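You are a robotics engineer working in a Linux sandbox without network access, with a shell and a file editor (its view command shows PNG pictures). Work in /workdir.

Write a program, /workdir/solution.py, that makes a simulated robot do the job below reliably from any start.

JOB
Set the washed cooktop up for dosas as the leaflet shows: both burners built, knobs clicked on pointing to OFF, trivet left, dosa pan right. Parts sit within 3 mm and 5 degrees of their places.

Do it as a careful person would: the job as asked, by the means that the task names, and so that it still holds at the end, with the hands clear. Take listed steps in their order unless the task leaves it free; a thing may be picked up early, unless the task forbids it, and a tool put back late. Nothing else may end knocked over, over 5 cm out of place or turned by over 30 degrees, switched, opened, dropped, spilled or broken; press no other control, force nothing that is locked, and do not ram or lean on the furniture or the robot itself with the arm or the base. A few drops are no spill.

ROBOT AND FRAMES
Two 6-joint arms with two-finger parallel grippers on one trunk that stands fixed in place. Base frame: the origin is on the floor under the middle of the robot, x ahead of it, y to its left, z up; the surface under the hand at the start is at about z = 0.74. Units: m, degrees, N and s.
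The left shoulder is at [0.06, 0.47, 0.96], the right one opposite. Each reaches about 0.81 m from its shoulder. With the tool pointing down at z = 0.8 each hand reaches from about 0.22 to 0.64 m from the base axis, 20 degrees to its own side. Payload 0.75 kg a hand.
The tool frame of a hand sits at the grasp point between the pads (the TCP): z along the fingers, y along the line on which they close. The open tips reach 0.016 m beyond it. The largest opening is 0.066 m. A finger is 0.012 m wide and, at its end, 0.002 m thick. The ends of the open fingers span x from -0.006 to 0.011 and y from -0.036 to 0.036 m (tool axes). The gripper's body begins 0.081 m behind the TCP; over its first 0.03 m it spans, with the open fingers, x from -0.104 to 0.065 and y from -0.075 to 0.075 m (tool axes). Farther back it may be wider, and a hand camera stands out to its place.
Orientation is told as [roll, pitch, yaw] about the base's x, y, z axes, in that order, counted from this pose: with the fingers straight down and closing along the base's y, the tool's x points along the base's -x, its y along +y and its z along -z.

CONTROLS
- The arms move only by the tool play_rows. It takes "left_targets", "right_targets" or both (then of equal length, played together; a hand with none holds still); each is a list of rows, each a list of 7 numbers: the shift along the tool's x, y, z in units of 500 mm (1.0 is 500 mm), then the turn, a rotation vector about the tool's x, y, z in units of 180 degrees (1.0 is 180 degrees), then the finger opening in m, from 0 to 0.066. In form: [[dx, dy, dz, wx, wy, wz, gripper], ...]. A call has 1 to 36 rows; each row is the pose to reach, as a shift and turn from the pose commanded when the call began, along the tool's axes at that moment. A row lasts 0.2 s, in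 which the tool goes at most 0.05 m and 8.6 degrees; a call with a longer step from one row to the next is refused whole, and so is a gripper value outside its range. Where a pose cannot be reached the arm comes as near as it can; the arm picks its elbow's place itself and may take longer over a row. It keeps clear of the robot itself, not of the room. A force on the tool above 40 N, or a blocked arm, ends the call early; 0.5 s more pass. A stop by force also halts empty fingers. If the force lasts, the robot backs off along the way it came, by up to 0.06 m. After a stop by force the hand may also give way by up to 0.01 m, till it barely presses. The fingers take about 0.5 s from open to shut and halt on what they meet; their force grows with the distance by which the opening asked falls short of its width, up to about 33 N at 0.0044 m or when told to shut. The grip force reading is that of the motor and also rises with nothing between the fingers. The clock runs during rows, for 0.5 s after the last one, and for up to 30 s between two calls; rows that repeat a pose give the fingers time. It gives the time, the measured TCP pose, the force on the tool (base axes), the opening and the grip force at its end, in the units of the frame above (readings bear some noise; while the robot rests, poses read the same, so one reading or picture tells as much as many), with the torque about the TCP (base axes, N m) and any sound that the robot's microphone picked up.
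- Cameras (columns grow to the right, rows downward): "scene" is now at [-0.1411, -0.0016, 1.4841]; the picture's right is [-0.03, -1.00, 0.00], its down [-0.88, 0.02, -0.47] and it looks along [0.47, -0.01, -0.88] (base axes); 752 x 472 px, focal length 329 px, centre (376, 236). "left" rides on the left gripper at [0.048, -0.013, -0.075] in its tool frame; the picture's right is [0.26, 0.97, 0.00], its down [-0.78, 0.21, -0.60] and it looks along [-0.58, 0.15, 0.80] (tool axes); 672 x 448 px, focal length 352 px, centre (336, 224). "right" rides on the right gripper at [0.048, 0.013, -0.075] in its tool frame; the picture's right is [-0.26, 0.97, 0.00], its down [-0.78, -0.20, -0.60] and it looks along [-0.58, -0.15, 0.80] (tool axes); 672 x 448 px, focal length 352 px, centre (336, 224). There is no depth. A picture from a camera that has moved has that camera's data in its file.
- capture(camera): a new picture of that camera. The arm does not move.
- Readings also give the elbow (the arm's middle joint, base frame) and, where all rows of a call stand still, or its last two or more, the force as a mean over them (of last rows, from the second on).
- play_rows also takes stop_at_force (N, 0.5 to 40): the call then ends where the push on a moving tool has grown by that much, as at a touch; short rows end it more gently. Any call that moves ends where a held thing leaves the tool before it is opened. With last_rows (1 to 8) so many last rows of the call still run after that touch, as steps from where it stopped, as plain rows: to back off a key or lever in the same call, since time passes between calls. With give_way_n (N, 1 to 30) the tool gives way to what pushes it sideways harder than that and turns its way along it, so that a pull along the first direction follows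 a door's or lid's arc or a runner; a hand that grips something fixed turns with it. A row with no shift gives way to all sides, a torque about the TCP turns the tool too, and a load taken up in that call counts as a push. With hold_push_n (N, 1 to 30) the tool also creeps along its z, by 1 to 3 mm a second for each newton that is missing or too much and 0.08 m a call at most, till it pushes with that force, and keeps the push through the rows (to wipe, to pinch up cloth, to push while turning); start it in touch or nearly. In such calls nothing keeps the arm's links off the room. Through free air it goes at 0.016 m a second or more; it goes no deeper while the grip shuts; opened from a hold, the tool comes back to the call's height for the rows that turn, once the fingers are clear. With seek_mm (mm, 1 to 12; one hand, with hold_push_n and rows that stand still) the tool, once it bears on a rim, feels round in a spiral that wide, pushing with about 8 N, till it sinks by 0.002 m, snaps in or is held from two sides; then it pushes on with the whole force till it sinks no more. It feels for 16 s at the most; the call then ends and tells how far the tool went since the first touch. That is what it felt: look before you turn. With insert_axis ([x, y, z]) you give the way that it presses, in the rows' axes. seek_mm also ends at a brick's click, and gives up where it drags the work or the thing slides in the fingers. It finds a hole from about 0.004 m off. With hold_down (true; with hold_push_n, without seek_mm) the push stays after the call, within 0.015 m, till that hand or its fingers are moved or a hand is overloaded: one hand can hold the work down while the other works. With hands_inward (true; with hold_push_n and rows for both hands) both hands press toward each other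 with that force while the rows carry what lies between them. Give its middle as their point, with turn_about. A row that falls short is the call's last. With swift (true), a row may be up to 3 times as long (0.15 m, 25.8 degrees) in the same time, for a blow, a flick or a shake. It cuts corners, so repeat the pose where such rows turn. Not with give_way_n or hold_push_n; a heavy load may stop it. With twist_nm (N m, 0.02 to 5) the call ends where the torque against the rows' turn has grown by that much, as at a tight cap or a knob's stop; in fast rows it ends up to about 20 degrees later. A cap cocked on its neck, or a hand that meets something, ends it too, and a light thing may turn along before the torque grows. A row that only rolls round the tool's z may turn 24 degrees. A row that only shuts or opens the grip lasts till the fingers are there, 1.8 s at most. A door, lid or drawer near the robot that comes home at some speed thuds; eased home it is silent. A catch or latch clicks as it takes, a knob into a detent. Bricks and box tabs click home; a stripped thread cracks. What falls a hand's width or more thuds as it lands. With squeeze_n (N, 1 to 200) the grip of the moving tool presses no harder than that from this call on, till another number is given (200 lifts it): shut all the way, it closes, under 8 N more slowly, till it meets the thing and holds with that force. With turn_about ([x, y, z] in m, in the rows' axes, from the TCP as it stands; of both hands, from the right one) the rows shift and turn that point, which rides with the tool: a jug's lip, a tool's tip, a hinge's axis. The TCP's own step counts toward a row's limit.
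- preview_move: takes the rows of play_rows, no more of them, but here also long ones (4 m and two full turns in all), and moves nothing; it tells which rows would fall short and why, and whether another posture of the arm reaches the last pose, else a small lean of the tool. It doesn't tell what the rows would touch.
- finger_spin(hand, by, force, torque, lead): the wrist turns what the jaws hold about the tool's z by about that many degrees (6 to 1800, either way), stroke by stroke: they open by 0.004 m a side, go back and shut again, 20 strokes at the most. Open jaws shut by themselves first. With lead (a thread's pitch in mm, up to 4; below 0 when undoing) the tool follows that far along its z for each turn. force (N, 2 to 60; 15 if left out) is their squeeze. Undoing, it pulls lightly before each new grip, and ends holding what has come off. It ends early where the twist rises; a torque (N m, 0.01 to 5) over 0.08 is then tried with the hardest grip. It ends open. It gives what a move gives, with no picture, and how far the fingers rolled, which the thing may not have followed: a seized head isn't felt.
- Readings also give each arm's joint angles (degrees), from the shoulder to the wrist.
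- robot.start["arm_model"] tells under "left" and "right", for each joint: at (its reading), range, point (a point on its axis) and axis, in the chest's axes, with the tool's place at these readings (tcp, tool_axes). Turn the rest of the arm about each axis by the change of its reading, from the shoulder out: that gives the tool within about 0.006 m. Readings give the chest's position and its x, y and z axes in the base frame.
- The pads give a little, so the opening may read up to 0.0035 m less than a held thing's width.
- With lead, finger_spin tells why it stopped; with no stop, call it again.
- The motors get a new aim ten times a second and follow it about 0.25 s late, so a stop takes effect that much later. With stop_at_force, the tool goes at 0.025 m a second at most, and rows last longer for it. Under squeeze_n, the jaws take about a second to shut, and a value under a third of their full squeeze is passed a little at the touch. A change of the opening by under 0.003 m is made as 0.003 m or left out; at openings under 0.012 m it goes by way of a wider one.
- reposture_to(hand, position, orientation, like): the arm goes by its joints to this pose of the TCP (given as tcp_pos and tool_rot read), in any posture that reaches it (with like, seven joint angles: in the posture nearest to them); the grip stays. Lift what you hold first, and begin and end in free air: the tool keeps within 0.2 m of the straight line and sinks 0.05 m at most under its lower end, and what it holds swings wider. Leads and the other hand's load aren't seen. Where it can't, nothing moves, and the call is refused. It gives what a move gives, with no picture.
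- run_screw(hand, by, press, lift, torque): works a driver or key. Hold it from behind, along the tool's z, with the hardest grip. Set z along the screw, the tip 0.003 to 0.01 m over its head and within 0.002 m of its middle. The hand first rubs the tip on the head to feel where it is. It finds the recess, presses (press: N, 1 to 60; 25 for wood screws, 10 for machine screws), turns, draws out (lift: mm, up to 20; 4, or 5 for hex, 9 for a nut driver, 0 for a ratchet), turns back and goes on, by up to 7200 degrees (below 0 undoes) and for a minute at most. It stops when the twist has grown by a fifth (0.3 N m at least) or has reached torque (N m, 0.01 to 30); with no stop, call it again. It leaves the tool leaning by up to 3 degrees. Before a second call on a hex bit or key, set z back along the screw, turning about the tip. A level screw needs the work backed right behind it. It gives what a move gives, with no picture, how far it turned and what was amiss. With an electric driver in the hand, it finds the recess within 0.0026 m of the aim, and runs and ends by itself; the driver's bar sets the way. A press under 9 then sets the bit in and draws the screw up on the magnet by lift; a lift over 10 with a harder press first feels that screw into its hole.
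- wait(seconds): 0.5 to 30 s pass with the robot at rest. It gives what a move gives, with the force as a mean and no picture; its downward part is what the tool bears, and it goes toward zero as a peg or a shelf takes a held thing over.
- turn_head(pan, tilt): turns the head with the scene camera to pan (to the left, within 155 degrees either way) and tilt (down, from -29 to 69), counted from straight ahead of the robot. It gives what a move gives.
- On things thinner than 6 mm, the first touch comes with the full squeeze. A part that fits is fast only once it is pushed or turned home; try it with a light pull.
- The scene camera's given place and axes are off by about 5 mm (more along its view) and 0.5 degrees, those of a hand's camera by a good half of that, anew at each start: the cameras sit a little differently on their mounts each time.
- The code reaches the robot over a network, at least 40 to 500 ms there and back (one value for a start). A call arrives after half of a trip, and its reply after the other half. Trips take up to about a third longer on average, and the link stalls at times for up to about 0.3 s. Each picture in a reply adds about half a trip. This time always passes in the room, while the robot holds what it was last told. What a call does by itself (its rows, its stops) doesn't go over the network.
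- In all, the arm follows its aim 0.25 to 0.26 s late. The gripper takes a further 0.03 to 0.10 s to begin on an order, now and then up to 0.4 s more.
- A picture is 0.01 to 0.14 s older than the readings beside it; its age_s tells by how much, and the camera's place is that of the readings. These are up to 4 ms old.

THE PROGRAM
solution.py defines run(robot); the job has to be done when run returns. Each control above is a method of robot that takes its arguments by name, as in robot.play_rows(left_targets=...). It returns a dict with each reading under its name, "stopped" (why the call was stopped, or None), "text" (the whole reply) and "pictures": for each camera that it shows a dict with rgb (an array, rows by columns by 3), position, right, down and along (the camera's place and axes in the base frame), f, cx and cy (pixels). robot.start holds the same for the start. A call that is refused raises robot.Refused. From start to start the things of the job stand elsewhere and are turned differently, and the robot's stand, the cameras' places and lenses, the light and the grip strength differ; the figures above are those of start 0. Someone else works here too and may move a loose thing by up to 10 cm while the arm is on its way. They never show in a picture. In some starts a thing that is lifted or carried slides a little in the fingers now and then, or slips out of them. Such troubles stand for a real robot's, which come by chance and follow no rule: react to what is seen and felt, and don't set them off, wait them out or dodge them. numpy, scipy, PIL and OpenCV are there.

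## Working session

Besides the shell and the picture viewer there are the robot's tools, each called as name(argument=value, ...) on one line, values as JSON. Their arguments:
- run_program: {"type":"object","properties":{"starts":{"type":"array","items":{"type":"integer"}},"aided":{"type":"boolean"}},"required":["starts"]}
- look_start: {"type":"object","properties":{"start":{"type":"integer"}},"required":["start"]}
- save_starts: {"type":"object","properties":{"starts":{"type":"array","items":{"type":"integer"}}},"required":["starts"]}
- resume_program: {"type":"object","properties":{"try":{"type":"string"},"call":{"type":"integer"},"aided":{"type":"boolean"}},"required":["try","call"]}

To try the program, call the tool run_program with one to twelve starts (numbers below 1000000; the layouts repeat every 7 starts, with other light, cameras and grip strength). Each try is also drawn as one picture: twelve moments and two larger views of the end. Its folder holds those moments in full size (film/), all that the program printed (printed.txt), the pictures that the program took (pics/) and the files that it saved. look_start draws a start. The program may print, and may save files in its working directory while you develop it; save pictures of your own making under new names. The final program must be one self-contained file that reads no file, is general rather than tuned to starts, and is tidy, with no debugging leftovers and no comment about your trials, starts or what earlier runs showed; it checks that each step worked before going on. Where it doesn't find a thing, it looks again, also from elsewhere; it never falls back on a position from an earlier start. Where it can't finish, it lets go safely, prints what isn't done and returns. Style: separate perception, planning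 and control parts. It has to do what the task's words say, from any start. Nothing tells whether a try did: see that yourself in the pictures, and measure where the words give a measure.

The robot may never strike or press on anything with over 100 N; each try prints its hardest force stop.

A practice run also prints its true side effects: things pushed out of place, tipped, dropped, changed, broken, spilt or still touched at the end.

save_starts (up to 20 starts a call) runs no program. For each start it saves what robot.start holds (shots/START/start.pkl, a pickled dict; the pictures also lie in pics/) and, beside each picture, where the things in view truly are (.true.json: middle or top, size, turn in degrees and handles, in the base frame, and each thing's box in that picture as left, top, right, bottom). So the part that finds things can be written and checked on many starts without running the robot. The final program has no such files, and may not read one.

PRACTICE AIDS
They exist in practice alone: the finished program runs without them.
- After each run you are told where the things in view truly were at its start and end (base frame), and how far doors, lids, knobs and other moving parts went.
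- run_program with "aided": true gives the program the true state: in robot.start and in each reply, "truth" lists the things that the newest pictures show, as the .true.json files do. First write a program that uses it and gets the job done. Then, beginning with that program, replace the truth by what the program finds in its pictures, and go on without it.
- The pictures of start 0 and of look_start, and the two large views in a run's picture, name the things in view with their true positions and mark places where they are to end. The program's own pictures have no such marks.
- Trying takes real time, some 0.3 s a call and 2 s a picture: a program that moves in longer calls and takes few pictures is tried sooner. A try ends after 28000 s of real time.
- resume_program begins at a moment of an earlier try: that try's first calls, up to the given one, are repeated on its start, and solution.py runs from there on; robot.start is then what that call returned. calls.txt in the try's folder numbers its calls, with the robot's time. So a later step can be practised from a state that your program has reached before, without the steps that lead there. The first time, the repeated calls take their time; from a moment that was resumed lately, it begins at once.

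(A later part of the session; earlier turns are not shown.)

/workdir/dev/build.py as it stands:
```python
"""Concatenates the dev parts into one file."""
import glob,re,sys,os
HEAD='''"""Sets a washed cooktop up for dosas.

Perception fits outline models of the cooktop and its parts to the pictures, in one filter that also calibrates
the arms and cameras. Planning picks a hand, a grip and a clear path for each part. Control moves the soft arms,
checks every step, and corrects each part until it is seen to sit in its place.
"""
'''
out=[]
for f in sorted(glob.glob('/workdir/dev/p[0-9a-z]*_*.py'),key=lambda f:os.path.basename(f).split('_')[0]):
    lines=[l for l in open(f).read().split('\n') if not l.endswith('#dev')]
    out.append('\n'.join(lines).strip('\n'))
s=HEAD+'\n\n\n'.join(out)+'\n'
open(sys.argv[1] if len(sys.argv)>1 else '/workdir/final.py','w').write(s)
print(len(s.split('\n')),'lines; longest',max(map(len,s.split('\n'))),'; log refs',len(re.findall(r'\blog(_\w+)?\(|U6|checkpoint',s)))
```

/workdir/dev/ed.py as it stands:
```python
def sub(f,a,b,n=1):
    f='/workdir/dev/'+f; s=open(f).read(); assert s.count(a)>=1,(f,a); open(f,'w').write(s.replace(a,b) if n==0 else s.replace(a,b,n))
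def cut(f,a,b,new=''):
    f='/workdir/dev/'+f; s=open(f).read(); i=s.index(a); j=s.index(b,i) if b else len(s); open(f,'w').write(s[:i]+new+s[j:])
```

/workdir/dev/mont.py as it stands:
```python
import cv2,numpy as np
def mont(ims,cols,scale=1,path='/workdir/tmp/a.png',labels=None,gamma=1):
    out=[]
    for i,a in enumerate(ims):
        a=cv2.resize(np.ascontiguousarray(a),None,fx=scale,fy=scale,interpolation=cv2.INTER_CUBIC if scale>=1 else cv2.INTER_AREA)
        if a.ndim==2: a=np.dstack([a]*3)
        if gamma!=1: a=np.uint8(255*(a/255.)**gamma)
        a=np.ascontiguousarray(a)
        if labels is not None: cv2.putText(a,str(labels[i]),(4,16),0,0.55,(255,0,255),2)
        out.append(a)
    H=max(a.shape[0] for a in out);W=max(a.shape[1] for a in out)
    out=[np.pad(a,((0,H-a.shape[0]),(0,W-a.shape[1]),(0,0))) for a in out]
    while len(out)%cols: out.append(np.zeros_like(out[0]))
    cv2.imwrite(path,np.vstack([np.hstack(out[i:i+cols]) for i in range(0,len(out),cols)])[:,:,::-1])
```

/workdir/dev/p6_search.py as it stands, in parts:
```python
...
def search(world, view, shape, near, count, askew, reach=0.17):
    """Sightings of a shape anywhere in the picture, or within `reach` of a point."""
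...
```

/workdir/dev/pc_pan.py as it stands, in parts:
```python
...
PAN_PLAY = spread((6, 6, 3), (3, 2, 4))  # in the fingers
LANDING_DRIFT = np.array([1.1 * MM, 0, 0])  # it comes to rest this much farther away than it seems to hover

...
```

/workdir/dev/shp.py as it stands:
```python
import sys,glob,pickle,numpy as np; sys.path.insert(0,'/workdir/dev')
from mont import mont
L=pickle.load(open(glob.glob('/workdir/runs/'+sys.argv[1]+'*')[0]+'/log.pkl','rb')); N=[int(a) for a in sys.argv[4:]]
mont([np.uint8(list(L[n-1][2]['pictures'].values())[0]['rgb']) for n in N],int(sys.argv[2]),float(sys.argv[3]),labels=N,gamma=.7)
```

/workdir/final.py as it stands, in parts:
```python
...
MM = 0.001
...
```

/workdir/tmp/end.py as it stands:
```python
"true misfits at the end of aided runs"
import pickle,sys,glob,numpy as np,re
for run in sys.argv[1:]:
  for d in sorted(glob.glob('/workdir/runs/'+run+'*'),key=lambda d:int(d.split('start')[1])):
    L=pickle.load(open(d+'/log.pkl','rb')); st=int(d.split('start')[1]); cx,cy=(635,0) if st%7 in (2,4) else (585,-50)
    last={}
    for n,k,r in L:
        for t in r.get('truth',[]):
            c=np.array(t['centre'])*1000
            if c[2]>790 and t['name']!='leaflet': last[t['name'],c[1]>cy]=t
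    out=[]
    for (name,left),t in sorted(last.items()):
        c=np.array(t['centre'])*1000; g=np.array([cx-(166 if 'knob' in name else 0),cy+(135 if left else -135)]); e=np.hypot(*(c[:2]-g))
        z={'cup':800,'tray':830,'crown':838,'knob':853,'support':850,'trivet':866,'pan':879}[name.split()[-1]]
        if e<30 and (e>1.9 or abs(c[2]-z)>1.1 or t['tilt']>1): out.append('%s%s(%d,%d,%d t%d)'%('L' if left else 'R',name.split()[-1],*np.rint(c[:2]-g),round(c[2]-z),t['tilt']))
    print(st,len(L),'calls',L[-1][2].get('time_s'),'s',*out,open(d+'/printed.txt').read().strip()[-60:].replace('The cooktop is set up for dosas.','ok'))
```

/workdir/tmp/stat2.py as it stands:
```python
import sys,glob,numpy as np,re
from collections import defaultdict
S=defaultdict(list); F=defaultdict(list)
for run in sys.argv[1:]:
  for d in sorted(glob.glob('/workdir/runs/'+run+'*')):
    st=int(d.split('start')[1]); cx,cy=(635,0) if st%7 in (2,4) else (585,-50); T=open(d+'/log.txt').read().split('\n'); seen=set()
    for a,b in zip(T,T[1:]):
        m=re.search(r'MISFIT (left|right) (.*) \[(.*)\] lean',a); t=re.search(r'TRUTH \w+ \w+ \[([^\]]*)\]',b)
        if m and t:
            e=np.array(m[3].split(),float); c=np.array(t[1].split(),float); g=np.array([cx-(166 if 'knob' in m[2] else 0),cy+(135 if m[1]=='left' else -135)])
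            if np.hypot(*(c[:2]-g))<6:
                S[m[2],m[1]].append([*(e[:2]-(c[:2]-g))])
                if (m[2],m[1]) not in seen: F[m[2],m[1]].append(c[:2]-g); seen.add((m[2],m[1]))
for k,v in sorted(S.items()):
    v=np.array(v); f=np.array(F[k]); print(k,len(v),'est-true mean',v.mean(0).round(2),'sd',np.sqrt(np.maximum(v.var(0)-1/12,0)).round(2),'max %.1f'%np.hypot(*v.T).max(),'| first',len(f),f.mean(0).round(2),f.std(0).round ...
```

```bash
cd /workdir; cat > tmp/stat3.py <<'E'
import sys,glob,numpy as np,re
for run in sys.argv[2:]:
  for d in sorted(glob.glob('/workdir/runs/'+run+'*')):
    st=int(d.split('start')[1]); cx,cy=(635,0) if st%7 in (2,4) else (585,-50); T=open(d+'/log.txt').read().split('\n')
    for i,(a,b) in enumerate(zip(T,T[1:])):
        m=re.search(r'MISFIT (left|right) (.*) \[(.*)\] lean (\S+)',a); t=re.search(r'TRUTH \w+ \w+ \[([^\]]*)\]',b)
        if m and t and sys.argv[1] in m[2]:
            e=np.array(m[3].split(),float); c=np.array(t[1].split(),float); g=np.array([cx,cy+(135 if m[1]=='left' else -135)]); no=a.split()[0]
            f=[re.search(r'fit (\w+) (\w+).*(OK|BAD) sup (\S+) len (\S+)',x).groups() for x in T[i-6:i] if x.startswith(no+' ') and ' fit ' in x]
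            print(d[14:17],st,no[1:],'err',(e[:2]-(c[:2]-g)).round(1),'z',e[2],'lean',m[4],'true',c[:2]-g,f[0][0],*['%s:%s/%s'%(x[1][:4],x[3][:4],x[4]) for x in f])
E
python3 tmp/stat3.py 'dosa' 077 088 089
```

```text
077 57 432 err [-3.1  0.5] z 0.36 lean 0.528 true [2. 2.] right cook:0.84/154 dosa:0.88/300
077 57 478 err [ 0.3 -0.8] z 0.58 lean 0.518 true [-1.  0.] right cook:0.87/151 dosa:0.88/300
077 59 490 err [-0.2  0.2] z 0.98 lean 0.844 true [0. 0.] right cook:0.77/154 dosa:0.88/341
077 60 439 err [-0.3  1.6] z 0.76 lean 0.169 true [ 1. -1.] right cook:0.77/161 dosa:0.92/338
077 62 455 err [-0.1  0.6] z 0.09 lean 0.471 true [1. 0.] right cook:0.78/147 dosa:0.87/300
077 63 537 err [-1.5  0.3] z 0.05 lean 0.409 true [1. 1.] right cook:0.77/147 dosa:0.85/315
077 64 472 err [-4.1  0.4] z 0.22 lean 0.528 true [2. 3.] right cook:0.83/153 dosa:0.88/305
077 64 509 err [2.1 0.2] z 0.33 lean 0.531 true [-1. -1.] right cook:0.83/143 dosa:0.87/304
077 65 458 err [-1.6 -0.2] z 0.46 lean 0.268 true [1. 1.] right cook:0.75/164 dosa:0.90/299
077 66 460 err [-1.8  2.5] z 0.46 lean 0.413 true [3. 0.] right cook:0.85/150 dosa:0.90/306
077 66 504 err [0.4 0.4] z 0.49 lean 0.419 true [0. 0.] right cook:0.85/148 dosa:0.89/306
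077 67 416 err [ 0.6 -0.5] z 0.53 lean 0.313 true [-1.  0.] right cook:0.78/160 dosa:0.89/299
077 68 446 err [0.5 0.8] z 0.16 lean 0.416 true [0. 0.] right cook:0.72/165 dosa:0.87/298
088 72 440 err [-1.1 -1.1] z 0.3 lean 0.326 true [0. 1.] right cook:0.72/164 dosa:0.91/291
088 75 469 err [-0.4 -1.5] z 0.61 lean 0.427 true [-1.  2.] right cook:0.81/172 dosa:0.88/299
088 76 505 err [0.5 0.3] z -0.15 lean 0.354 true [0. 0.] right cook:0.75/149 dosa:0.85/314
088 78 468 err [-1.8 -0.2] z 0.52 lean 0.491 true [1. 2.] right cook:0.84/144 dosa:0.87/303
088 79 454 err [-2.1  2.6] z 0.36 lean 0.146 true [3. 0.] right cook:0.72/158 dosa:0.91/334
088 79 489 err [0.7 1.1] z 0.28 lean 0.193 true [ 0. -1.] right cook:0.71/167 dosa:0.89/332
089 69 505 err [-0.3 -0.1] z 0.34 lean 0.411 true [0. 1.] right cook:0.84/149 dosa:0.89/305
089 70 530 err [-1.5  2.5] z 0.26 lean 0.451 true [3. 0.] right cook:0.82/142 dosa:0.86/297
089 70 568 err [-0.2  0. ] z 0.18 lean 0.436 true [0. 0.] right cook:0.83/135 dosa:0.86/300
089 71 471 err [-1.1  2.5] z 0.05 lean 0.411 true [2. 0.] right cook:0.81/143 dosa:0.88/326
089 71 507 err [-0.8 -0.3] z 0.16 lean 0.412 true [0. 1.] right cook:0.81/149 dosa:0.88/330
089 73 565 err [-2.2  2.2] z 0.53 lean 0.512 true [3. 1.] right cook:0.85/152 dosa:0.88/300
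089 73 600 err [ 1.  -0.6] z 0.52 lean 0.474 true [-1.  0.] right cook:0.87/147 dosa:0.87/301
089 74 486 err [0.7 0.7] z 0.46 lean 0.214 true [ 0. -1.] right cook:0.73/167 dosa:0.89/296
089 77 527 err [-0.   0.9] z 0.38 lean 0.363 true [0. 0.] right cook:0.83/141 dosa:0.87/303
089 81 449 err [-0.5  2.1] z 0.44 lean 0.338 true [ 2. -1.] right cook:0.75/166 dosa:0.92/291
089 82 498 err [-1.1  0.4] z 0.45 lean 0.436 true [1. 1.] right cook:0.79/176 dosa:0.84/304
089 83 466 err [-0.2  0.3] z -0.21 lean 0.462 true [0. 0.] right cook:0.77/148 dosa:0.85/308
089 84 484 err [-0.4  0.7] z 0.52 lean 0.369 true [1. 0.] right cook:0.84/147 dosa:0.90/323
089 85 453 err [-1.   2.1] z 0.16 lean 0.562 true [2. 0.] right cook:0.74/149 dosa:0.87/300
```

```bash
cd /workdir; python3 - <<'E'
s=open('tmp/stat2.py').read()
s=s.replace("            if np.hypot(*(c[:2]-g))<6:","            y=np.radians({'dosa pan':-65,'trivet':-90,'pan support':45}.get(m[2],0)); e[:2]=np.array([[np.cos(y),-np.sin(y)],[np.sin(y),np.cos(y)]])@e[:2]\n            if np.hypot(*(c[:2]-g))<6:")
open('tmp/stat2.py','w').write(s)
E
python3 tmp/stat2.py 072 073 077 088 089 | grep "pan\|trivet"
```

```text
('dosa pan', 'right') 52 est-true mean [ 0.15 -0.04] sd [0.23 0.  ] max 1.0 | first 43 [1.05 0.35] [1.18 0.99]
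('pan support', 'left') 60 est-true mean [-0.13  0.13] sd [0.38 0.2 ] max 1.1 | first 45 [ 0.29 -1.  ] [0.69 0.67]
('pan support', 'right') 48 est-true mean [-0.03  0.27] sd [0.17 0.19] max 1.0 | first 46 [-0.07 -0.04] [0.79 1.04]
('trivet', 'left') 87 est-true mean [-0.09 -0.07] sd [0.12 0.17] max 0.9 | first 44 [0.7  0.27] [0.66 0.54]
```

```bash
cd /workdir/dev; python3 - <<'E'
from ed import *
sub('pc_pan.py','np.array([1.1 * MM, 0, 0])','np.array([2 * MM, 0, 0])')
E
cd ..; python3 dev/build.py final.py; cp final.py versions/v3.py
```

```text
2881 lines; longest 131 ; log refs 0
```

run_program(starts=[80,86,87,88,89,90,91,92,93,94,95,96], aided=true)

```text
start 80: the program ran to its end; ended at 1263 s after 525 calls; force stops 0; side effects: none; picture: runs/090_start80/film.png
truly, at the start (base frame, m): burner cup middle [0.321, 0.06, 0.776], turned -89.0 degrees; washed drip tray middle [0.28, 0.222, 0.747], turned -91.0 degrees; brass burner crown middle [0.354, -0.118, 0.748], turned -124.0 degrees; washed pan support middle [0.704, 0.391, 0.755], turned -58.0 degrees; burner cup middle [0.351, -0.016, 0.777], turned -91.0 degrees; washed drip tray middle [0.287, -0.525, 0.747], turned -97.0 degrees; brass burner crown middle [0.229, -0.074, 0.748], turned -80.0 degrees; washed pan support middle [0.37, 0.474, 0.755], turned -35.0 degrees; washed trivet middle [0.28, -0.293, 0.745], turned -90.0 degrees; washed dosa pan middle [0.615, -0.484, 0.753], turned -17.0 degrees; cooktop knob middle [0.237, 0.041, 0.756], turned -27.0 degrees; cooktop knob middle [0.232, -0.176, 0.756], turned -172.0 degrees
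truly, at the end (base frame, m): burner cup middle [0.585, 0.084, 0.8], turned -109.0 degrees; washed drip tray middle [0.586, 0.084, 0.83], turned -67.0 degrees; washed pan support middle [0.585, -0.186, 0.85], turned -135.0 degrees; washed drip tray middle [0.584, -0.185, 0.83], turned 73.0 degrees; brass burner crown middle [0.585, 0.085, 0.838], turned 40.0 degrees; washed pan support middle [0.585, 0.085, 0.85], turned 135.0 degrees; washed trivet middle [0.586, 0.085, 0.866], turned -90.0 degrees; washed dosa pan middle [0.584, -0.185, 0.879], turned -65.0 degrees; cooktop knob middle [0.419, 0.085, 0.853], turned -90.0 degrees; cooktop knob middle [0.419, -0.185, 0.853], turned -90.0 degrees
The cooktop is set up for dosas.

start 86: the program ran to its end; ended at 1431 s after 517 calls; force stops 0; side effects: none; picture: runs/090_start86/film.png
truly, at the start (base frame, m): burner cup middle [0.385, 0.119, 0.776], turned -100.0 degrees; washed drip tray middle [0.328, 0.26, 0.747], turned -88.0 degrees; brass burner crown middle [0.384, -0.092, 0.748], turned -91.0 degrees; washed pan support middle [0.646, 0.378, 0.755], turned -80.0 degrees; burner cup middle [0.39, 0.034, 0.776], turned -87.0 degrees; washed drip tray middle [0.327, -0.429, 0.747], turned -85.0 degrees; brass burner crown middle [0.261, -0.017, 0.748], turned -84.0 degrees; washed pan support middle [0.396, 0.511, 0.755], turned -36.0 degrees; washed trivet middle [0.314, -0.242, 0.745], turned -110.0 degrees; washed dosa pan middle [0.645, -0.43, 0.753], turned -12.0 degrees; cooktop knob middle [0.3, 0.107, 0.756], turned -21.0 degrees; cooktop knob middle [0.289, -0.121, 0.756], turned -160.0 degrees
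truly, at the end (base frame, m): burner cup middle [0.635, 0.135, 0.8], turned -131.0 degrees; washed drip tray middle [0.636, 0.134, 0.83], turned 60.0 degrees; washed pan support middle [0.636, -0.135, 0.85], turned -135.0 degrees; washed drip tray middle [0.635, -0.134, 0.83], turned -36.0 degrees; brass burner crown middle [0.635, 0.135, 0.838], turned 25.0 degrees; washed pan support middle [0.635, 0.134, 0.85], turned 135.0 degrees; washed trivet middle [0.634, 0.136, 0.866], turned -90.0 degrees; washed dosa pan middle [0.634, -0.135, 0.879], turned -65.0 degrees; cooktop knob middle [0.469, 0.135, 0.853], turned -90.0 degrees; cooktop knob middle [0.469, -0.135, 0.853], turned -90.0 degrees
The cooktop is set up for dosas.

start 87: the program ran to its end; ended at 1433 s after 510 calls; force stops 0; side effects: none; picture: runs/090_start87/film.png
truly, at the start (base frame, m): burner cup middle [0.32, 0.06, 0.776], turned -89.0 degrees; washed drip tray middle [0.28, 0.222, 0.747], turned -91.0 degrees; brass burner crown middle [0.354, -0.118, 0.748], turned -124.0 degrees; washed pan support middle [0.704, 0.391, 0.755], turned -58.0 degrees; burner cup middle [0.351, -0.016, 0.777], turned -91.0 degrees; washed drip tray middle [0.287, -0.525, 0.747], turned -97.0 degrees; brass burner crown middle [0.229, -0.074, 0.748], turned -80.0 degrees; washed pan support middle [0.37, 0.474, 0.755], turned -35.0 degrees; washed trivet middle [0.28, -0.293, 0.745], turned -90.0 degrees; washed dosa pan middle [0.615, -0.484, 0.753], turned -16.0 degrees; cooktop knob middle [0.237, 0.041, 0.756], turned -27.0 degrees; cooktop knob middle [0.232, -0.176, 0.756], turned -172.0 degrees
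truly, at the end (base frame, m): burner cup middle [0.585, 0.085, 0.8], turned -109.0 degrees; washed drip tray middle [0.586, 0.085, 0.83], turned -71.0 degrees; washed pan support middle [0.584, -0.186, 0.85], turned -135.0 degrees; washed drip tray middle [0.584, -0.185, 0.83], turned -67.0 degrees; brass burner crown middle [0.585, 0.085, 0.838], turned 39.0 degrees; washed pan support middle [0.585, 0.084, 0.85], turned 135.0 degrees; washed trivet middle [0.586, 0.086, 0.866], turned -90.0 degrees; washed dosa pan middle [0.585, -0.185, 0.879], turned -65.0 degrees; cooktop knob middle [0.419, 0.085, 0.853], turned -90.0 degrees; cooktop knob middle [0.419, -0.185, 0.853], turned -90.0 degrees
The cooktop is set up for dosas.

start 88: the program ran to its end; ended at 1221 s after 506 calls; force stops 0; side effects: none; picture: runs/090_start88/film.png
truly, at the start (base frame, m): burner cup middle [0.372, 0.129, 0.776], turned -101.0 degrees; washed drip tray middle [0.322, 0.268, 0.747], turned -90.0 degrees; brass burner crown middle [0.375, -0.067, 0.748], turned -125.0 degrees; washed pan support middle [0.702, 0.396, 0.755], turned -62.0 degrees; burner cup middle [0.375, 0.034, 0.776], turned -85.0 degrees; washed drip tray middle [0.336, -0.459, 0.747], turned -90.0 degrees; brass burner crown middle [0.288, -0.023, 0.748], turned -95.0 degrees; washed pan support middle [0.4, 0.527, 0.755], turned -42.0 degrees; washed trivet middle [0.293, -0.246, 0.745], turned -95.0 degrees; washed dosa pan middle [0.648, -0.463, 0.753], turned 7.0 degrees; cooktop knob middle [0.291, 0.063, 0.756], turned -36.0 degrees; cooktop knob middle [0.272, -0.107, 0.756], turned -175.0 degrees
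truly, at the end (base frame, m): burner cup middle [0.635, 0.135, 0.8], turned -131.0 degrees; washed drip tray middle [0.636, 0.136, 0.83], turned 59.0 degrees; washed pan support middle [0.635, -0.137, 0.85], turned -136.0 degrees; washed drip tray middle [0.636, -0.135, 0.83], turned -16.0 degrees; brass burner crown middle [0.636, 0.135, 0.838], turned -45.0 degrees; washed pan support middle [0.636, 0.135, 0.85], turned 135.0 degrees; washed trivet middle [0.636, 0.136, 0.866], turned -89.0 degrees; washed dosa pan middle [0.634, -0.136, 0.879], turned -65.0 degrees; cooktop knob middle [0.469, 0.135, 0.853], turned -89.0 degrees; cooktop knob middle [0.469, -0.135, 0.853], turned -90.0 degrees
The cooktop is set up for dosas.

start 89: the program ran to its end; ended at 1138 s after 469 calls; force stops 0; side effects: none; picture: runs/090_start89/film.png
truly, at the start (base frame, m): burner cup middle [0.348, 0.085, 0.776], turned -108.0 degrees; washed drip tray middle [0.288, 0.23, 0.747], turned -90.0 degrees; brass burner crown middle [0.341, -0.128, 0.748], turned -126.0 degrees; washed pan support middle [0.613, 0.321, 0.755], turned -93.0 degrees; burner cup middle [0.327, -0.003, 0.776], turned -108.0 degrees; washed drip tray middle [0.299, -0.509, 0.747], turned -105.0 degrees; brass burner crown middle [0.226, -0.068, 0.748], turned -88.0 degrees; washed pan support middle [0.345, 0.455, 0.755], turned -40.0 degrees; washed trivet middle [0.281, -0.291, 0.745], turned -87.0 degrees; washed dosa pan middle [0.624, -0.47, 0.753], turned -6.0 degrees; cooktop knob middle [0.219, 0.051, 0.756], turned -21.0 degrees; cooktop knob middle [0.247, -0.145, 0.756], turned 176.0 degrees
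truly, at the end (base frame, m): burner cup middle [0.585, 0.085, 0.8], turned -147.0 degrees; washed drip tray middle [0.584, 0.085, 0.83], turned -59.0 degrees; washed pan support middle [0.585, -0.185, 0.85], turned -135.0 degrees; washed drip tray middle [0.585, -0.185, 0.83], turned -33.0 degrees; brass burner crown middle [0.585, 0.086, 0.838], turned 32.0 degrees; washed pan support middle [0.586, 0.084, 0.852], turned 135.0 degrees; washed trivet middle [0.586, 0.085, 0.867], turned -90.0 degrees; washed dosa pan middle [0.586, -0.185, 0.879], turned -66.0 degrees; cooktop knob middle [0.419, 0.085, 0.853], turned -90.0 degrees; cooktop knob middle [0.419, -0.185, 0.853], turned -90.0 degrees
The cooktop is set up for dosas.

start 90: the program ran to its end; ended at 320 s after 98 calls; force stops 0; side effects: none; picture: runs/090_start90/film.png
truly, at the start (base frame, m): burner cup middle [0.317, 0.074, 0.776], turned -100.0 degrees; washed drip tray middle [0.285, 0.223, 0.747], turned -89.0 degrees; brass burner crown middle [0.335, -0.155, 0.748], turned -97.0 degrees; washed pan support middle [0.674, 0.35, 0.755], turned -76.0 degrees; burner cup middle [0.337, -0.024, 0.776], turned -91.0 degrees; washed drip tray middle [0.31, -0.475, 0.747], turned -91.0 degrees; brass burner crown middle [0.25, -0.068, 0.748], turned -85.0 degrees; washed pan support middle [0.378, 0.457, 0.755], turned -51.0 degrees; washed trivet middle [0.244, -0.286, 0.745], turned -89.0 degrees; washed dosa pan middle [0.652, -0.515, 0.753], turned 23.0 degrees; cooktop knob middle [0.232, 0.055, 0.756], turned -71.0 degrees; cooktop knob middle [0.241, -0.171, 0.756], turned -179.0 degrees
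truly, at the end (base frame, m): burner cup middle [0.586, 0.085, 0.8], turned -140.0 degrees; washed drip tray middle [0.285, 0.223, 0.747], turned -89.0 degrees; brass burner crown middle [0.334, -0.159, 0.748], turned -96.0 degrees; washed pan support middle [0.674, 0.35, 0.755], turned -76.0 degrees; burner cup middle [0.346, -0.089, 0.765], turned -124.0 degrees; washed drip tray middle [0.31, -0.475, 0.747], turned -91.0 degrees; brass burner crown middle [0.25, -0.068, 0.748], turned -85.0 degrees; washed pan support middle [0.378, 0.457, 0.755], turned -51.0 degrees; washed trivet middle [0.244, -0.286, 0.745], turned -89.0 degrees; washed dosa pan middle [0.652, -0.515, 0.753], turned 23.0 degrees; cooktop knob middle [0.232, 0.055, 0.756], turned -71.0 degrees; cooktop knob middle [0.241, -0.171, 0.756], turned -179.0 degrees
Stopped: the right burner cup doesn't come to sit in its place
Not in place: right burner cup, left drip tray, right drip tray, left burner crown, right burner crown, left knob, right knob, right pan support, left pan support, left trivet, right dosa pan

start 91: the program ran to its end; ended at 1262 s after 483 calls; force stops 0; side effects: none; picture: runs/090_start91/film.png
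truly, at the start (base frame, m): burner cup middle [0.351, 0.064, 0.777], turned -77.0 degrees; washed drip tray middle [0.29, 0.222, 0.747], turned -92.0 degrees; brass burner crown middle [0.352, -0.121, 0.748], turned -120.0 degrees; washed pan support middle [0.586, 0.337, 0.755], turned -59.0 degrees; burner cup middle [0.34, -0.023, 0.776], turned -108.0 degrees; washed drip tray middle [0.32, -0.55, 0.747], turned -99.0 degrees; brass burner crown middle [0.257, -0.075, 0.748], turned -92.0 degrees; washed pan support middle [0.412, 0.473, 0.755], turned -39.0 degrees; washed trivet middle [0.291, -0.299, 0.745], turned -61.0 degrees; washed dosa pan middle [0.672, -0.513, 0.753], turned 2.0 degrees; cooktop knob middle [0.249, 0.061, 0.756], turned -30.0 degrees; cooktop knob middle [0.232, -0.158, 0.756], turned -165.0 degrees
truly, at the end (base frame, m): burner cup middle [0.585, 0.085, 0.8], turned -127.0 degrees; washed drip tray middle [0.586, 0.084, 0.83], turned -69.0 degrees; washed pan support middle [0.585, -0.186, 0.85], turned -45.0 degrees; washed drip tray middle [0.584, -0.186, 0.83], turned 105.0 degrees; brass burner crown middle [0.584, 0.084, 0.838], turned 44.0 degrees; washed pan support middle [0.585, 0.083, 0.85], turned 135.0 degrees; washed trivet middle [0.585, 0.085, 0.866], turned -90.0 degrees; washed dosa pan middle [0.586, -0.186, 0.879], turned -66.0 degrees; cooktop knob middle [0.419, 0.085, 0.853], turned -90.0 degrees; cooktop knob middle [0.419, -0.185, 0.853], turned -90.0 degrees
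The cooktop is set up for dosas.

start 92: the program ran to its end; ended at 1198 s after 481 calls; force stops 0; side effects: none; picture: runs/090_start92/film.png
truly, at the start (base frame, m): burner cup middle [0.344, 0.085, 0.776], turned -83.0 degrees; washed drip tray middle [0.289, 0.223, 0.747], turned -90.0 degrees; brass burner crown middle [0.353, -0.101, 0.748], turned -107.0 degrees; washed pan support middle [0.608, 0.325, 0.755], turned -50.0 degrees; burner cup middle [0.347, -0.003, 0.776], turned -85.0 degrees; washed drip tray middle [0.308, -0.495, 0.747], turned -98.0 degrees; brass burner crown middle [0.241, -0.068, 0.748], turned -107.0 degrees; washed pan support middle [0.329, 0.466, 0.755], turned -42.0 degrees; washed trivet middle [0.339, -0.311, 0.745], turned -91.0 degrees; washed dosa pan middle [0.62, -0.458, 0.753], turned -3.0 degrees; cooktop knob middle [0.235, 0.076, 0.756], turned -50.0 degrees; cooktop knob middle [0.351, -0.191, 0.756], turned -138.0 degrees
truly, at the end (base frame, m): burner cup middle [0.585, 0.085, 0.8], turned -113.0 degrees; washed drip tray middle [0.586, 0.084, 0.83], turned -69.0 degrees; washed pan support middle [0.584, -0.185, 0.85], turned -45.0 degrees; washed drip tray middle [0.585, -0.186, 0.83], turned 61.0 degrees; brass burner crown middle [0.585, 0.084, 0.838], turned 12.0 degrees; washed pan support middle [0.584, 0.084, 0.85], turned 135.0 degrees; washed trivet middle [0.585, 0.086, 0.866], turned -90.0 degrees; washed dosa pan middle [0.585, -0.184, 0.879], turned -65.0 degrees; cooktop knob middle [0.419, 0.085, 0.853], turned -90.0 degrees; cooktop knob middle [0.419, -0.185, 0.853], turned -90.0 degrees
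The cooktop is set up for dosas.

start 93: the program ran to its end; ended at 1179 s after 479 calls; force stops 0; side effects: none; picture: runs/090_start93/film.png
truly, at the start (base frame, m): burner cup middle [0.385, 0.119, 0.776], turned -100.0 degrees; washed drip tray middle [0.328, 0.26, 0.747], turned -88.0 degrees; brass burner crown middle [0.384, -0.092, 0.748], turned -91.0 degrees; washed pan support middle [0.646, 0.378, 0.755], turned -80.0 degrees; burner cup middle [0.39, 0.034, 0.776], turned -87.0 degrees; washed drip tray middle [0.327, -0.429, 0.747], turned -85.0 degrees; brass burner crown middle [0.261, -0.017, 0.748], turned -84.0 degrees; washed pan support middle [0.396, 0.511, 0.755], turned -36.0 degrees; washed trivet middle [0.314, -0.242, 0.745], turned -110.0 degrees; washed dosa pan middle [0.644, -0.43, 0.753], turned -12.0 degrees; cooktop knob middle [0.3, 0.107, 0.756], turned -21.0 degrees; cooktop knob middle [0.289, -0.121, 0.756], turned -160.0 degrees
truly, at the end (base frame, m): burner cup middle [0.635, 0.135, 0.8], turned -129.0 degrees; washed drip tray middle [0.636, 0.134, 0.83], turned 60.0 degrees; washed pan support middle [0.635, -0.135, 0.85], turned -135.0 degrees; washed drip tray middle [0.636, -0.134, 0.83], turned -35.0 degrees; brass burner crown middle [0.635, 0.135, 0.838], turned 25.0 degrees; washed pan support middle [0.635, 0.135, 0.85], turned 136.0 degrees; washed trivet middle [0.635, 0.135, 0.866], turned -90.0 degrees; washed dosa pan middle [0.635, -0.135, 0.879], turned -65.0 degrees; cooktop knob middle [0.469, 0.135, 0.853], turned -89.0 degrees; cooktop knob middle [0.469, -0.135, 0.853], turned -90.0 degrees
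The cooktop is set up for dosas.

start 94: the program ran to its end; ended at 1228 s after 467 calls; force stops 0; side effects: none; picture: runs/090_start94/film.png
truly, at the start (base frame, m): burner cup middle [0.32, 0.06, 0.776], turned -89.0 degrees; washed drip tray middle [0.28, 0.222, 0.747], turned -91.0 degrees; brass burner crown middle [0.354, -0.118, 0.748], turned -124.0 degrees; washed pan support middle [0.704, 0.391, 0.755], turned -58.0 degrees; burner cup middle [0.351, -0.016, 0.777], turned -91.0 degrees; washed drip tray middle [0.287, -0.525, 0.747], turned -97.0 degrees; brass burner crown middle [0.229, -0.074, 0.748], turned -80.0 degrees; washed pan support middle [0.37, 0.474, 0.755], turned -35.0 degrees; washed trivet middle [0.28, -0.293, 0.745], turned -90.0 degrees; washed dosa pan middle [0.615, -0.484, 0.753], turned -16.0 degrees; cooktop knob middle [0.237, 0.041, 0.756], turned -27.0 degrees; cooktop knob middle [0.232, -0.176, 0.756], turned -172.0 degrees
truly, at the end (base frame, m): burner cup middle [0.586, 0.085, 0.8], turned -109.0 degrees; washed drip tray middle [0.585, 0.084, 0.83], turned -70.0 degrees; washed pan support middle [0.585, -0.186, 0.85], turned -135.0 degrees; washed drip tray middle [0.586, -0.186, 0.83], turned -47.0 degrees; brass burner crown middle [0.586, 0.085, 0.838], turned 39.0 degrees; washed pan support middle [0.586, 0.083, 0.85], turned 135.0 degrees; washed trivet middle [0.585, 0.084, 0.866], turned -90.0 degrees; washed dosa pan middle [0.585, -0.185, 0.879], turned -66.0 degrees; cooktop knob middle [0.419, 0.085, 0.853], turned -90.0 degrees; cooktop knob middle [0.419, -0.185, 0.853], turned -90.0 degrees
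The cooktop is set up for dosas.

start 95: the program ran to its end; ended at 1432 s after 576 calls; force stops 0; side effects: none; picture: runs/090_start95/film.png
truly, at the start (base frame, m): burner cup middle [0.372, 0.129, 0.776], turned -101.0 degrees; washed drip tray middle [0.322, 0.268, 0.747], turned -90.0 degrees; brass burner crown middle [0.375, -0.067, 0.748], turned -125.0 degrees; washed pan support middle [0.702, 0.396, 0.755], turned -62.0 degrees; burner cup middle [0.375, 0.034, 0.776], turned -85.0 degrees; washed drip tray middle [0.336, -0.459, 0.747], turned -90.0 degrees; brass burner crown middle [0.288, -0.023, 0.748], turned -95.0 degrees; washed pan support middle [0.4, 0.527, 0.755], turned -42.0 degrees; washed trivet middle [0.293, -0.246, 0.745], turned -95.0 degrees; washed dosa pan middle [0.648, -0.463, 0.753], turned 7.0 degrees; cooktop knob middle [0.291, 0.063, 0.756], turned -36.0 degrees; cooktop knob middle [0.272, -0.107, 0.756], turned -175.0 degrees
truly, at the end (base frame, m): burner cup middle [0.635, 0.135, 0.8], turned -131.0 degrees; washed drip tray middle [0.635, 0.135, 0.83], turned 60.0 degrees; washed pan support middle [0.634, -0.135, 0.85], turned -135.0 degrees; washed drip tray middle [0.634, -0.135, 0.83], turned -17.0 degrees; brass burner crown middle [0.635, 0.135, 0.838], turned -39.0 degrees; washed pan support middle [0.635, 0.134, 0.85], turned 135.0 degrees; washed trivet middle [0.635, 0.135, 0.866], turned -90.0 degrees; washed dosa pan middle [0.633, -0.135, 0.879], turned -65.0 degrees; cooktop knob middle [0.469, 0.135, 0.853], turned -89.0 degrees; cooktop knob middle [0.469, -0.135, 0.853], turned -91.0 degrees
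The cooktop is set up for dosas.

start 96: the program ran to its end; ended at 1198 s after 502 calls; force stops 0; side effects: none; picture: runs/090_start96/film.png
truly, at the start (base frame, m): burner cup middle [0.348, 0.085, 0.776], turned -108.0 degrees; washed drip tray middle [0.288, 0.23, 0.747], turned -90.0 degrees; brass burner crown middle [0.341, -0.128, 0.748], turned -126.0 degrees; washed pan support middle [0.613, 0.321, 0.755], turned -93.0 degrees; burner cup middle [0.327, -0.003, 0.776], turned -108.0 degrees; washed drip tray middle [0.299, -0.509, 0.747], turned -105.0 degrees; brass burner crown middle [0.226, -0.068, 0.748], turned -88.0 degrees; washed pan support middle [0.345, 0.455, 0.755], turned -40.0 degrees; washed trivet middle [0.281, -0.291, 0.745], turned -87.0 degrees; washed dosa pan middle [0.624, -0.47, 0.753], turned -6.0 degrees; cooktop knob middle [0.219, 0.051, 0.756], turned -21.0 degrees; cooktop knob middle [0.247, -0.145, 0.756], turned 176.0 degrees
truly, at the end (base frame, m): burner cup middle [0.586, 0.085, 0.8], turned -157.0 degrees; washed drip tray middle [0.584, 0.086, 0.83], turned -81.0 degrees; washed pan support middle [0.586, -0.184, 0.85], turned -45.0 degrees; washed drip tray middle [0.585, -0.185, 0.83], turned 63.0 degrees; brass burner crown middle [0.586, 0.085, 0.838], turned 32.0 degrees; washed pan support middle [0.584, 0.084, 0.85], turned 135.0 degrees; washed trivet middle [0.586, 0.086, 0.866], turned -90.0 degrees; washed dosa pan middle [0.586, -0.184, 0.879], turned -65.0 degrees; cooktop knob middle [0.419, 0.085, 0.853], turned -89.0 degrees; cooktop knob middle [0.419, -0.185, 0.853], turned -92.0 degrees
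The cooktop is set up for dosas.
```

```bash
cd /workdir; python3 tmp/end.py 090; dev/ls_ 090 14 130
```

```text
80 525 calls 1262.7 s ok
86 517 calls 1430.8 s ok
87 510 calls 1432.5 s ok
88 506 calls 1221.0 s Rsupport(0,-2,0 t0) ok
89 469 calls 1137.7 s Lsupport(1,-1,2 t1) ok
90 98 calls 320.3 s t pan support, left pan support, left trivet, right dosa pan
91 483 calls 1261.8 s Lsupport(0,-2,0 t0) ok
92 481 calls 1198.0 s ok
93 479 calls 1178.7 s ok
94 467 calls 1228.3 s Lsupport(1,-2,0 t0) ok
95 576 calls 1431.9 s Rpan(-2,0,0 t0) ok
96 502 calls 1198.4 s ok
== 090_start80: 17 moves: left tray x4; right knob  x2; left support x2; right dosa pan x2; 
[66 188s] STOP play_rows stopped in row 10 (right hand): the held thing left the tool; the commanded pose is now the measured one
[67 189s] SETBACK stopped in row 10 (right hand): the held thing left the tool; the commanded pose is now the measured one
[67 189s] MISSING burner cup [340.38 -16.41 782.95]
== 090_start86: 18 moves: left tray x5; right tray x4; right support x2; 
[41 141s] WIDER burner cup 0
[107 325s] SETBACK too deep -4.15
[334 931s] WIDER pan support 0
== 090_start87: 18 moves: left tray x5; right tray x3; right knob  x2; 
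== 090_start88: 17 moves: left tray x4; right tray x3; right support x2; left support x2; 
[172 444s] STOP play_rows stopped in row 8 (right hand): the held thing left the tool; the commanded pose is now the measured one
[173 444s] SETBACK stopped in row 8 (right hand): the held thing left the tool; the commanded pose is now the measured one
[173 444s] MISSING burner crown [375.29 -64.09 779.42]
== 090_start89: 16 moves: left tray x3; right tray x3; right support x2; 
== 090_start90: 2 moves: 
[58 177s] MISSING burner cup [335.68 -22.91 742.54]
[58 177s] SETBACK the burner cup is not where it was
[61 188s] MISSING burner cup [345.38 -92.82 740.87]
[61 188s] SETBACK no grip on the burner cup is in reach
[63 200s] MISSING burner cup [345.5  -92.65 740.79]
[63 200s] SETBACK no grip on the burner cup is in reach
[65 206s] MISSING burner cup [345.5  -92.83 740.97]
[65 206s] SETBACK no grip on the burner cup is in reach
[67 212s] MISSING burner cup [345.55 -92.67 741.31]
[67 212s] SETBACK no grip on the burner cup is in reach
[69 219s] MISSING burner cup [345.56 -92.85 741.07]
[69 219s] SETBACK no grip on the burner cup is in reach
[71 226s] MISSING burner cup [345.52 -92.67 740.91]
[71 226s] SETBACK no grip on the burner cup is in reach
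== 090_start91: 17 moves: left tray x3; right tray x3; 
[163 462s] MISSING burner crown [265.62 -75.6  739.43]
[163 462s] SETBACK the burner crown is not where it was
[246 670s] SETBACK the knob is turned another way
== 090_start92: 17 moves: left tray x4; right tray x3; right knob  x2; 
== 090_start93: 17 moves: left tray x3; right tray x4; right support x2; 
[35 114s] MISSING burner cup [382.33 117.37 741.95]
[35 114s] SETBACK the burner cup is not where it was
== 090_start94: 17 moves: left tray x3; right tray x3; right knob  x2; 
[60 188s] SETBACK too deep -4.12
[125 359s] MISSING drip tray [ 287.01 -526.    739.75]
[125 359s] SETBACK the drip tray is not where it was
[333 865s] WIDER pan support 0
== 090_start95: 17 moves: left tray x4; right tray x4; right dosa pan x2; 
[461 1196s] SETBACK in lift the pan slides in the fingers
== 090_start96: 17 moves: left tray x3; right tray x3; 
[167 442s] SETBACK the fingers have met something
```

```bash
cd /workdir; grep -v "settle\|short" runs/090_start90/log.txt | awk -F'[][ ]' '($2>=55 && $2<=61)' | cut -c1-170; python3 dev/shp.py 090_start90 2 0.9 58 61;  sed -n 1,225p dev/p8_grips.py
```

```text
[56 174s]   fit right burner cup  OK sup 0.765 len 207 sur 0.841 [ 0.58  0.52  0.53  0.04 -0.17 -0.01] sd [0.39 0.36 0.27 0.32 0.34 0.2 ]
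[58 177s]   fit right burner cup  BAD sup 0.019 len 228 sur 0.281 [-0.12  0.06 -0.   -0.   -0.    0.  ] sd [0.42 0.47 0.49 0.33 0.35 0.19]
[58 177s]   fit right burner cup  BAD sup 0.0723 len 229 sur 0.73 [ 5.48  3.55 -0.02 -0.06  0.07 -0.  ] sd [1.09 1.09 0.74 1.01 1.02 0.21]
[58 177s] MISSING burner cup [335.68 -22.91 742.54]
[58 177s] SETBACK the burner cup is not where it was
[61 188s]   fit right cooktop  OK sup 0.815 len 246 sur 1.25 [-0.12  0.34  0.15  0.17 -0.12 -0.01] sd [0.1  0.13 0.24 0.08 0.12 0.04]
[61 188s]   sighting burner cup [ 332.87 -116.19  742.36] 0.556 0.523
[61 188s]   sighting burner cup [355.66 -54.23 742.36] 0.482 0.556
[61 188s]   sighting burner cup [ 347.66 -100.43  742.36] 0.419 0.52
[61 188s]   sighting burner cup [345.39 -93.1  742.36] 0.809 1.48
[61 188s]   sighting burner cup [ 421.74 -179.92  836.06] 0.505 0.625
[61 188s]   sighting burner cup [381.36 -31.9  836.06] 0.453 0.508
[61 188s]   fit right burner cup  OK sup 0.663 len 122 sur 1.03 [-0.27  0.03 -1.58  0.02 -0.05 -0.01] sd [0.54 0.23 0.94 0.42 0.36 0.35]
[61 188s] found ToppledCup [345.38 -92.82 740.87] -82.1 0.0429 1.48 False
[61 188s] MISSING burner cup [345.38 -92.82 740.87]
[61 188s] SETBACK no grip on the burner cup is in reach
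from p7_paths import *  #dev

# ======================================================================================
# Planning 2: which hand takes a part, how, and where it puts it.
# ======================================================================================

HALF_TIP = 0.0048
NEAR, FAR = 0.04, 0.12  # how far the hand stands back from a grip to look at the part


@dataclass
class Grip:
    """Tool poses in a part's frame: those it goes through in `taking` the part, the one it has while `holding` it,
    and those for `leaving` it, from the first touch on. It holds at the gap `width`; it comes and goes with `opening`."""
    taking: list
    holding: np.ndarray
    leaving: list
    width: float
    opening: float
    cost: float

    def turned(self, angle):
        spin = flat_pose(0, 0, 0, angle)
        return replace(self, taking=[spin @ tool for tool in self.taking], holding=spin @ self.holding,
                       leaving=[spin @ tool for tool in self.leaving])


def backed(tool, distance):
    return shifted(tool, -distance * tool[:3, 2])


def grips(point, heading, width, opening, tilts, lean=0.0, depth=0.0, cost=0.0):
    """Grips across `heading`, tilted about the closing line and leaning along it; lengths in mm.
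    The fingertips go `depth` past the point or, with no depth, down to its height."""
    found = []
    for tilt in tilts:
        for spin in (0, 180):
            axes = rot_z(heading) @ rot_x(lean) @ tool_facing(0, tilt, spin)
            tip = np.multiply(point, MM) + (depth * MM * axes[:, 2] if depth else HALF_TIP * abs(axes[2, 0]) * UP)
            tool = pose(tip - axes @ FINGERTIP, axes)
            found.append(Grip([tool], tool, [tool], width * MM, opening * MM, cost + (tilt / 25) ** 2))
    return found


def tray_grips(spin):
    """A tray's inner lip lies flat on the table. Rocking about the inner fingertip raises that side of the tray and
    works the lip up the pad. A tray hangs square to the fingers, so a hand that has to tilt to reach its place
    lands it on one edge and lets it swing flat between the fingers."""
    def raising(x, z, angle):
        return hinge(np.array([x, 0, z]) * MM, rot_y(-angle))

    def taking(tilt):
        tool = grips((68, 0, 0), 90, 43, 52, (tilt,))[spin].holding
        return [raising(46.5, 0, angle) @ tool for angle in np.linspace(0, 23, 7)]

    def leaving(tilt):
        lip, rim, edge = apply(landed, np.array([(46.5, 0, 2), (89.5, 0, 10.5), (0, -87 * np.sign(tilt), 9)]) * MM)
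        swings = [hinge(lip, turn(unit(rim - lip) * angle * DEG)) for angle in np.linspace(tilt, 0, 5 if tilt else 1)]
        creep = np.array([0, 0.11 * MM * tilt, 0])
        return [shifted(swings[0] @ landed @ holding, edge - apply(swing, edge) - creep) for swing in swings]

    holding = grips((66.5, 0, 7), 90, 43, 52, (0,), lean=-17, depth=11.2)[spin].holding @ pose((1.5 * MM, 0, 0))
    landed = raising(-88, 12, 3.5)
    takings = [(taking(tilt), (tilt / 7) ** 2) for tilt in (0, -5, 5, -10, 10)]
    leavings = [(leaving(tilt), (tilt / 20) ** 2) for tilt in range(-30, 31, 5)]
    return [Grip(take, holding, leave, 43 * MM, 52 * MM, first + last)
            for take, first in takings for leave, last in leavings]


def well_grips(tilt):
    """In a well there is room under a tray's lip, and the outer fingertip rests on the cooktop.
    The tray may swing square to the fingers, so it is lowered as if it were hinged on its low edge."""
    arc = [np.array([0, 87 * np.sign(tilt) * (math.cos(angle) - 1), 87 * abs(math.sin(angle)) + 1.5]) * MM
           for angle in np.linspace(tilt, 0, 5) * DEG]
    return [replace(grip, leaving=[shifted(grip.holding, step) for step in arc])
            for grip in grips((66.5, 0, 3.3), 90, 43, 52, (tilt,), lean=-17)]


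def cup_grips(tilts):
    return grips((0, 0, 55), 0, 57.4, 66, tilts, depth=10)


GRIPS = {
    Cup: cup_grips(range(0, 41, 5)),
    ToppledCup: [replace(grip, taking=[CUP_ON_ITS_SIDE @ flat_pose(0, 0, 0, roll) @ grip.holding],
                         cost=((tilt - 50) / 25) ** 2 + (roll / 15) ** 2)
                 for tilt in range(30, 86, 5) for grip in cup_grips([tilt]) for roll in range(-30, 31, 15)],
    Crown: grips((0, 0, 0.5), 0, 56.8, 66, range(0, 36, 5)),
    Knob: grips((0, 0, 20.5), 0, 12, 24, range(-24, 25, 8)) + [
        grip for heading in range(0, 180, 15) for grip in grips((0, 0, 2), heading, 42, 54, (-20, 0, 20), cost=6)],
    Tray: tray_grips(0) + tray_grips(1),
    Support: grips((71, 0, 24), 90, 53.5, 66, range(-30, 31, 6), depth=12),
    Trivet: [grip for point, heading in (((48.2, -7, 0.5), 90), ((-48.4, -6, 0.5), 90), ((0, 42.7, 0.5), 0),
                                         ((0, -42.8, 0.5), 0))
             for grip in grips(point, heading, 17, 29, range(-24, 25, 8))],
}
RESEATING = [grip for tilt in range(-40, 41, 5) for grip in well_grips(tilt)]
# The open fingers go down on either side of the cup, into the tray's hole, and push its lip to and fro.
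CENTRING = [replace(grip, taking=[grip.holding, shifted(grip.holding, (0.018, 0, 0))])
            for grip in grips((3, 0, -6.5), 0, 66, 66, range(0, 46, 5))]


def centring_stroke(tool, way):
    """How far the open fingers go this way until they touch the lip of a tray that sits in the frame's middle."""
    points = apply(tool, finger_points(OPEN, np.linspace(0, 0.3, 35)))
    points = points[points[:, 2] < max(Tray.LIP_TOP, points[:, 2].min() + MM)]
    aside = points @ np.cross(way, UP)
    return (np.sqrt(np.maximum(Tray.HOLE ** 2 - aside ** 2, 0)) - points @ way).min()


def room(relief, tool, opening):
    """How near the gripper comes to anything, but for its fingertips to what lies under them."""
    body, fingers = apply(tool, BODY), apply(tool, finger_points(opening))
    for berth in (0.0175, 0.0125, 0.0075, 0.005, 0.0025):
        if relief.above(body, berth).min() > berth and relief.above(fingers, berth).min() > -0.008:
            return berth
    return 0.0


def posture_cost(joints):
    """Prefers postures far from the joints' ends and with a bent elbow, which is the steadier."""
    margin = joint_margin(joints)
    return np.inf if margin < 1 else (max(12 - margin, 0) / 6) ** 2 + (max(58 - joints[ELBOW], 0) / 14) ** 2


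def stance_cost(hand, relief, tools, opening):
    """How awkward it is to come to the first of these tool poses and to leave from the last; infinite if impossible."""
    cost = posture_cost(hand.joints_for(tools[0]))
    if np.isfinite(cost):
        cost = (cost + posture_cost(hand.joints_for(shifted(tools[-1], 0.04 * UP)))) / 2
    if not np.isfinite(cost):
        return np.inf
    tools = [backed(tools[0], NEAR), backed(tools[0], NEAR / 2), *tools[:-2:3], *tools[-2:]]
    leg = leg_through(hand, tools)
    if leg is None or min(map(joint_margin, leg)) < 0:
        return np.inf
    least = min(room(relief, tool, opening) for tool in tools)
    return cost + (0.01 / least) ** 2 if least else np.inf


@dataclass
class Move:
    hand: Hand
    grip: Grip
    goal: np.ndarray
    cost: float


class Stances:
    """For a part's pose: the cheapest of its like turns for each hand and grip, as (cost, turn)."""

    def __init__(self, relief, shape, part_pose):
        self.relief, self.shape, self.pose, self.known = relief, shape, part_pose, {}
        self.eased = shifted(part_pose, way_out(relief, shape, part_pose))

    def cost(self, hand, grip, tools):
        placed = [*(self.pose @ tools), self.eased @ tools[-1]]
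        return stance_cost(hand, self.relief, placed, grip.opening)

    def best(self, hand, grip, taking):
        tools = grip.taking if taking else grip.leaving[::-1]
        key = (hand, np.array(tools).tobytes())
            self.known[key] = min((self.cost(hand, grip, flat_pose(0, 0, 0, angle) @ tools), angle)
                                  for angle in range(0, 360, self.shape.period or 10))


def best_move(hands, source, target):
    """The cheapest way to bring a part from one pose to another with a single grip."""
    best = Move(None, None, None, np.inf)
    for hand in hands:
        if max(norm(end.pose[:3, 3] - hand.linkage.shoulder) for end in (source, target)) > 0.85:
            continue
        for grip in GRIPS[type(source.shape)]:
            leaving, last_turn = target.best(hand, grip, taking=False)
            if grip.cost + leaving < best.cost:
                taking, first_turn = source.best(hand, grip, taking=True)
                if grip.cost + leaving + taking < best.cost:
                    goal = target.pose @ flat_pose(0, 0, 0, last_turn - first_turn)
                    best = Move(hand, grip.turned(first_turn), goal, grip.cost + leaving + taking)
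    return best


def plan_move(world, part, goal, stopovers, detour=6.0):
    """The next move toward the goal: straight there, or to a stopover for another grip or the other hand."""
    relief, hands, upright = Relief(world, [part]), world.hands.values(), part.shape.guises[0]
    source, target = Stances(relief, part.shape, part.pose), Stances(relief, upright, goal)
    best = best_move(hands, source, target)
    for stopover in stopovers if best.cost > detour + 4 else ():
        middle = Stances(relief, upright, stopover)
        first = best_move(hands, source, middle)
        if first.cost + detour < best.cost:
            cost = first.cost + detour + best_move(hands, middle, target).cost
            best = replace(first, cost=cost) if cost < best.cost else best
    return best if np.isfinite(best.cost) else None


def cheapest(moves):
    return min((move for move in moves if np.isfinite(move.cost)), key=lambda move: move.cost, default=None)


def plan_reseating(world, tray, goal):
    """The best hand and grip for lifting a tray out of its well. Off the middle, its rim drops into the well
    and catches there; on the opposite side it stands high enough to be gripped."""
    relief, off, moves = Relief(world, [tray]), (inverse(goal) @ tray.pose)[:3, 3] * [1, 1, 0], []
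    for hand, grip, angle in product(world.hands.values(), RESEATING, range(-180, 180, 10)):
        grip = grip.turned(math.atan2(off[1], off[0]) / DEG + angle)
        grip.taking = [shifted(grip.holding, off)]
        costs = [stance_cost(hand, relief, goal @ tools, grip.opening) for tools in (grip.taking, grip.leaving[::-1])]
        moves.append(Move(hand, grip, goal, grip.cost + sum(costs) + (angle / 40) ** 2))
    return cheapest(moves)


def plan_adjustment(world, part, goal):
    """The best hand and grip for shifting a part that already lies close to its goal."""
    kind = type(part.shape)
    stances = Stances(Relief(world, world.parts), part.shape, goal) if kind is Tray else Stances(
        Relief(world, [part]), part.shape, part.pose)
    turned = yaw_of(inverse(goal) @ part.pose)
    like, moves = turned - wrap(turned, kind.period) if kind.period else 0, []
    for hand, grip in product(world.hands.values(), CENTRING if kind is Tray else GRIPS[kind]):
        cost, angle = stances.best(hand, grip, taking=True)
        moves.append(Move(hand, grip.turned(angle), goal @ flat_pose(0, 0, 0, like), grip.cost + cost))
    return cheapest(moves)
```

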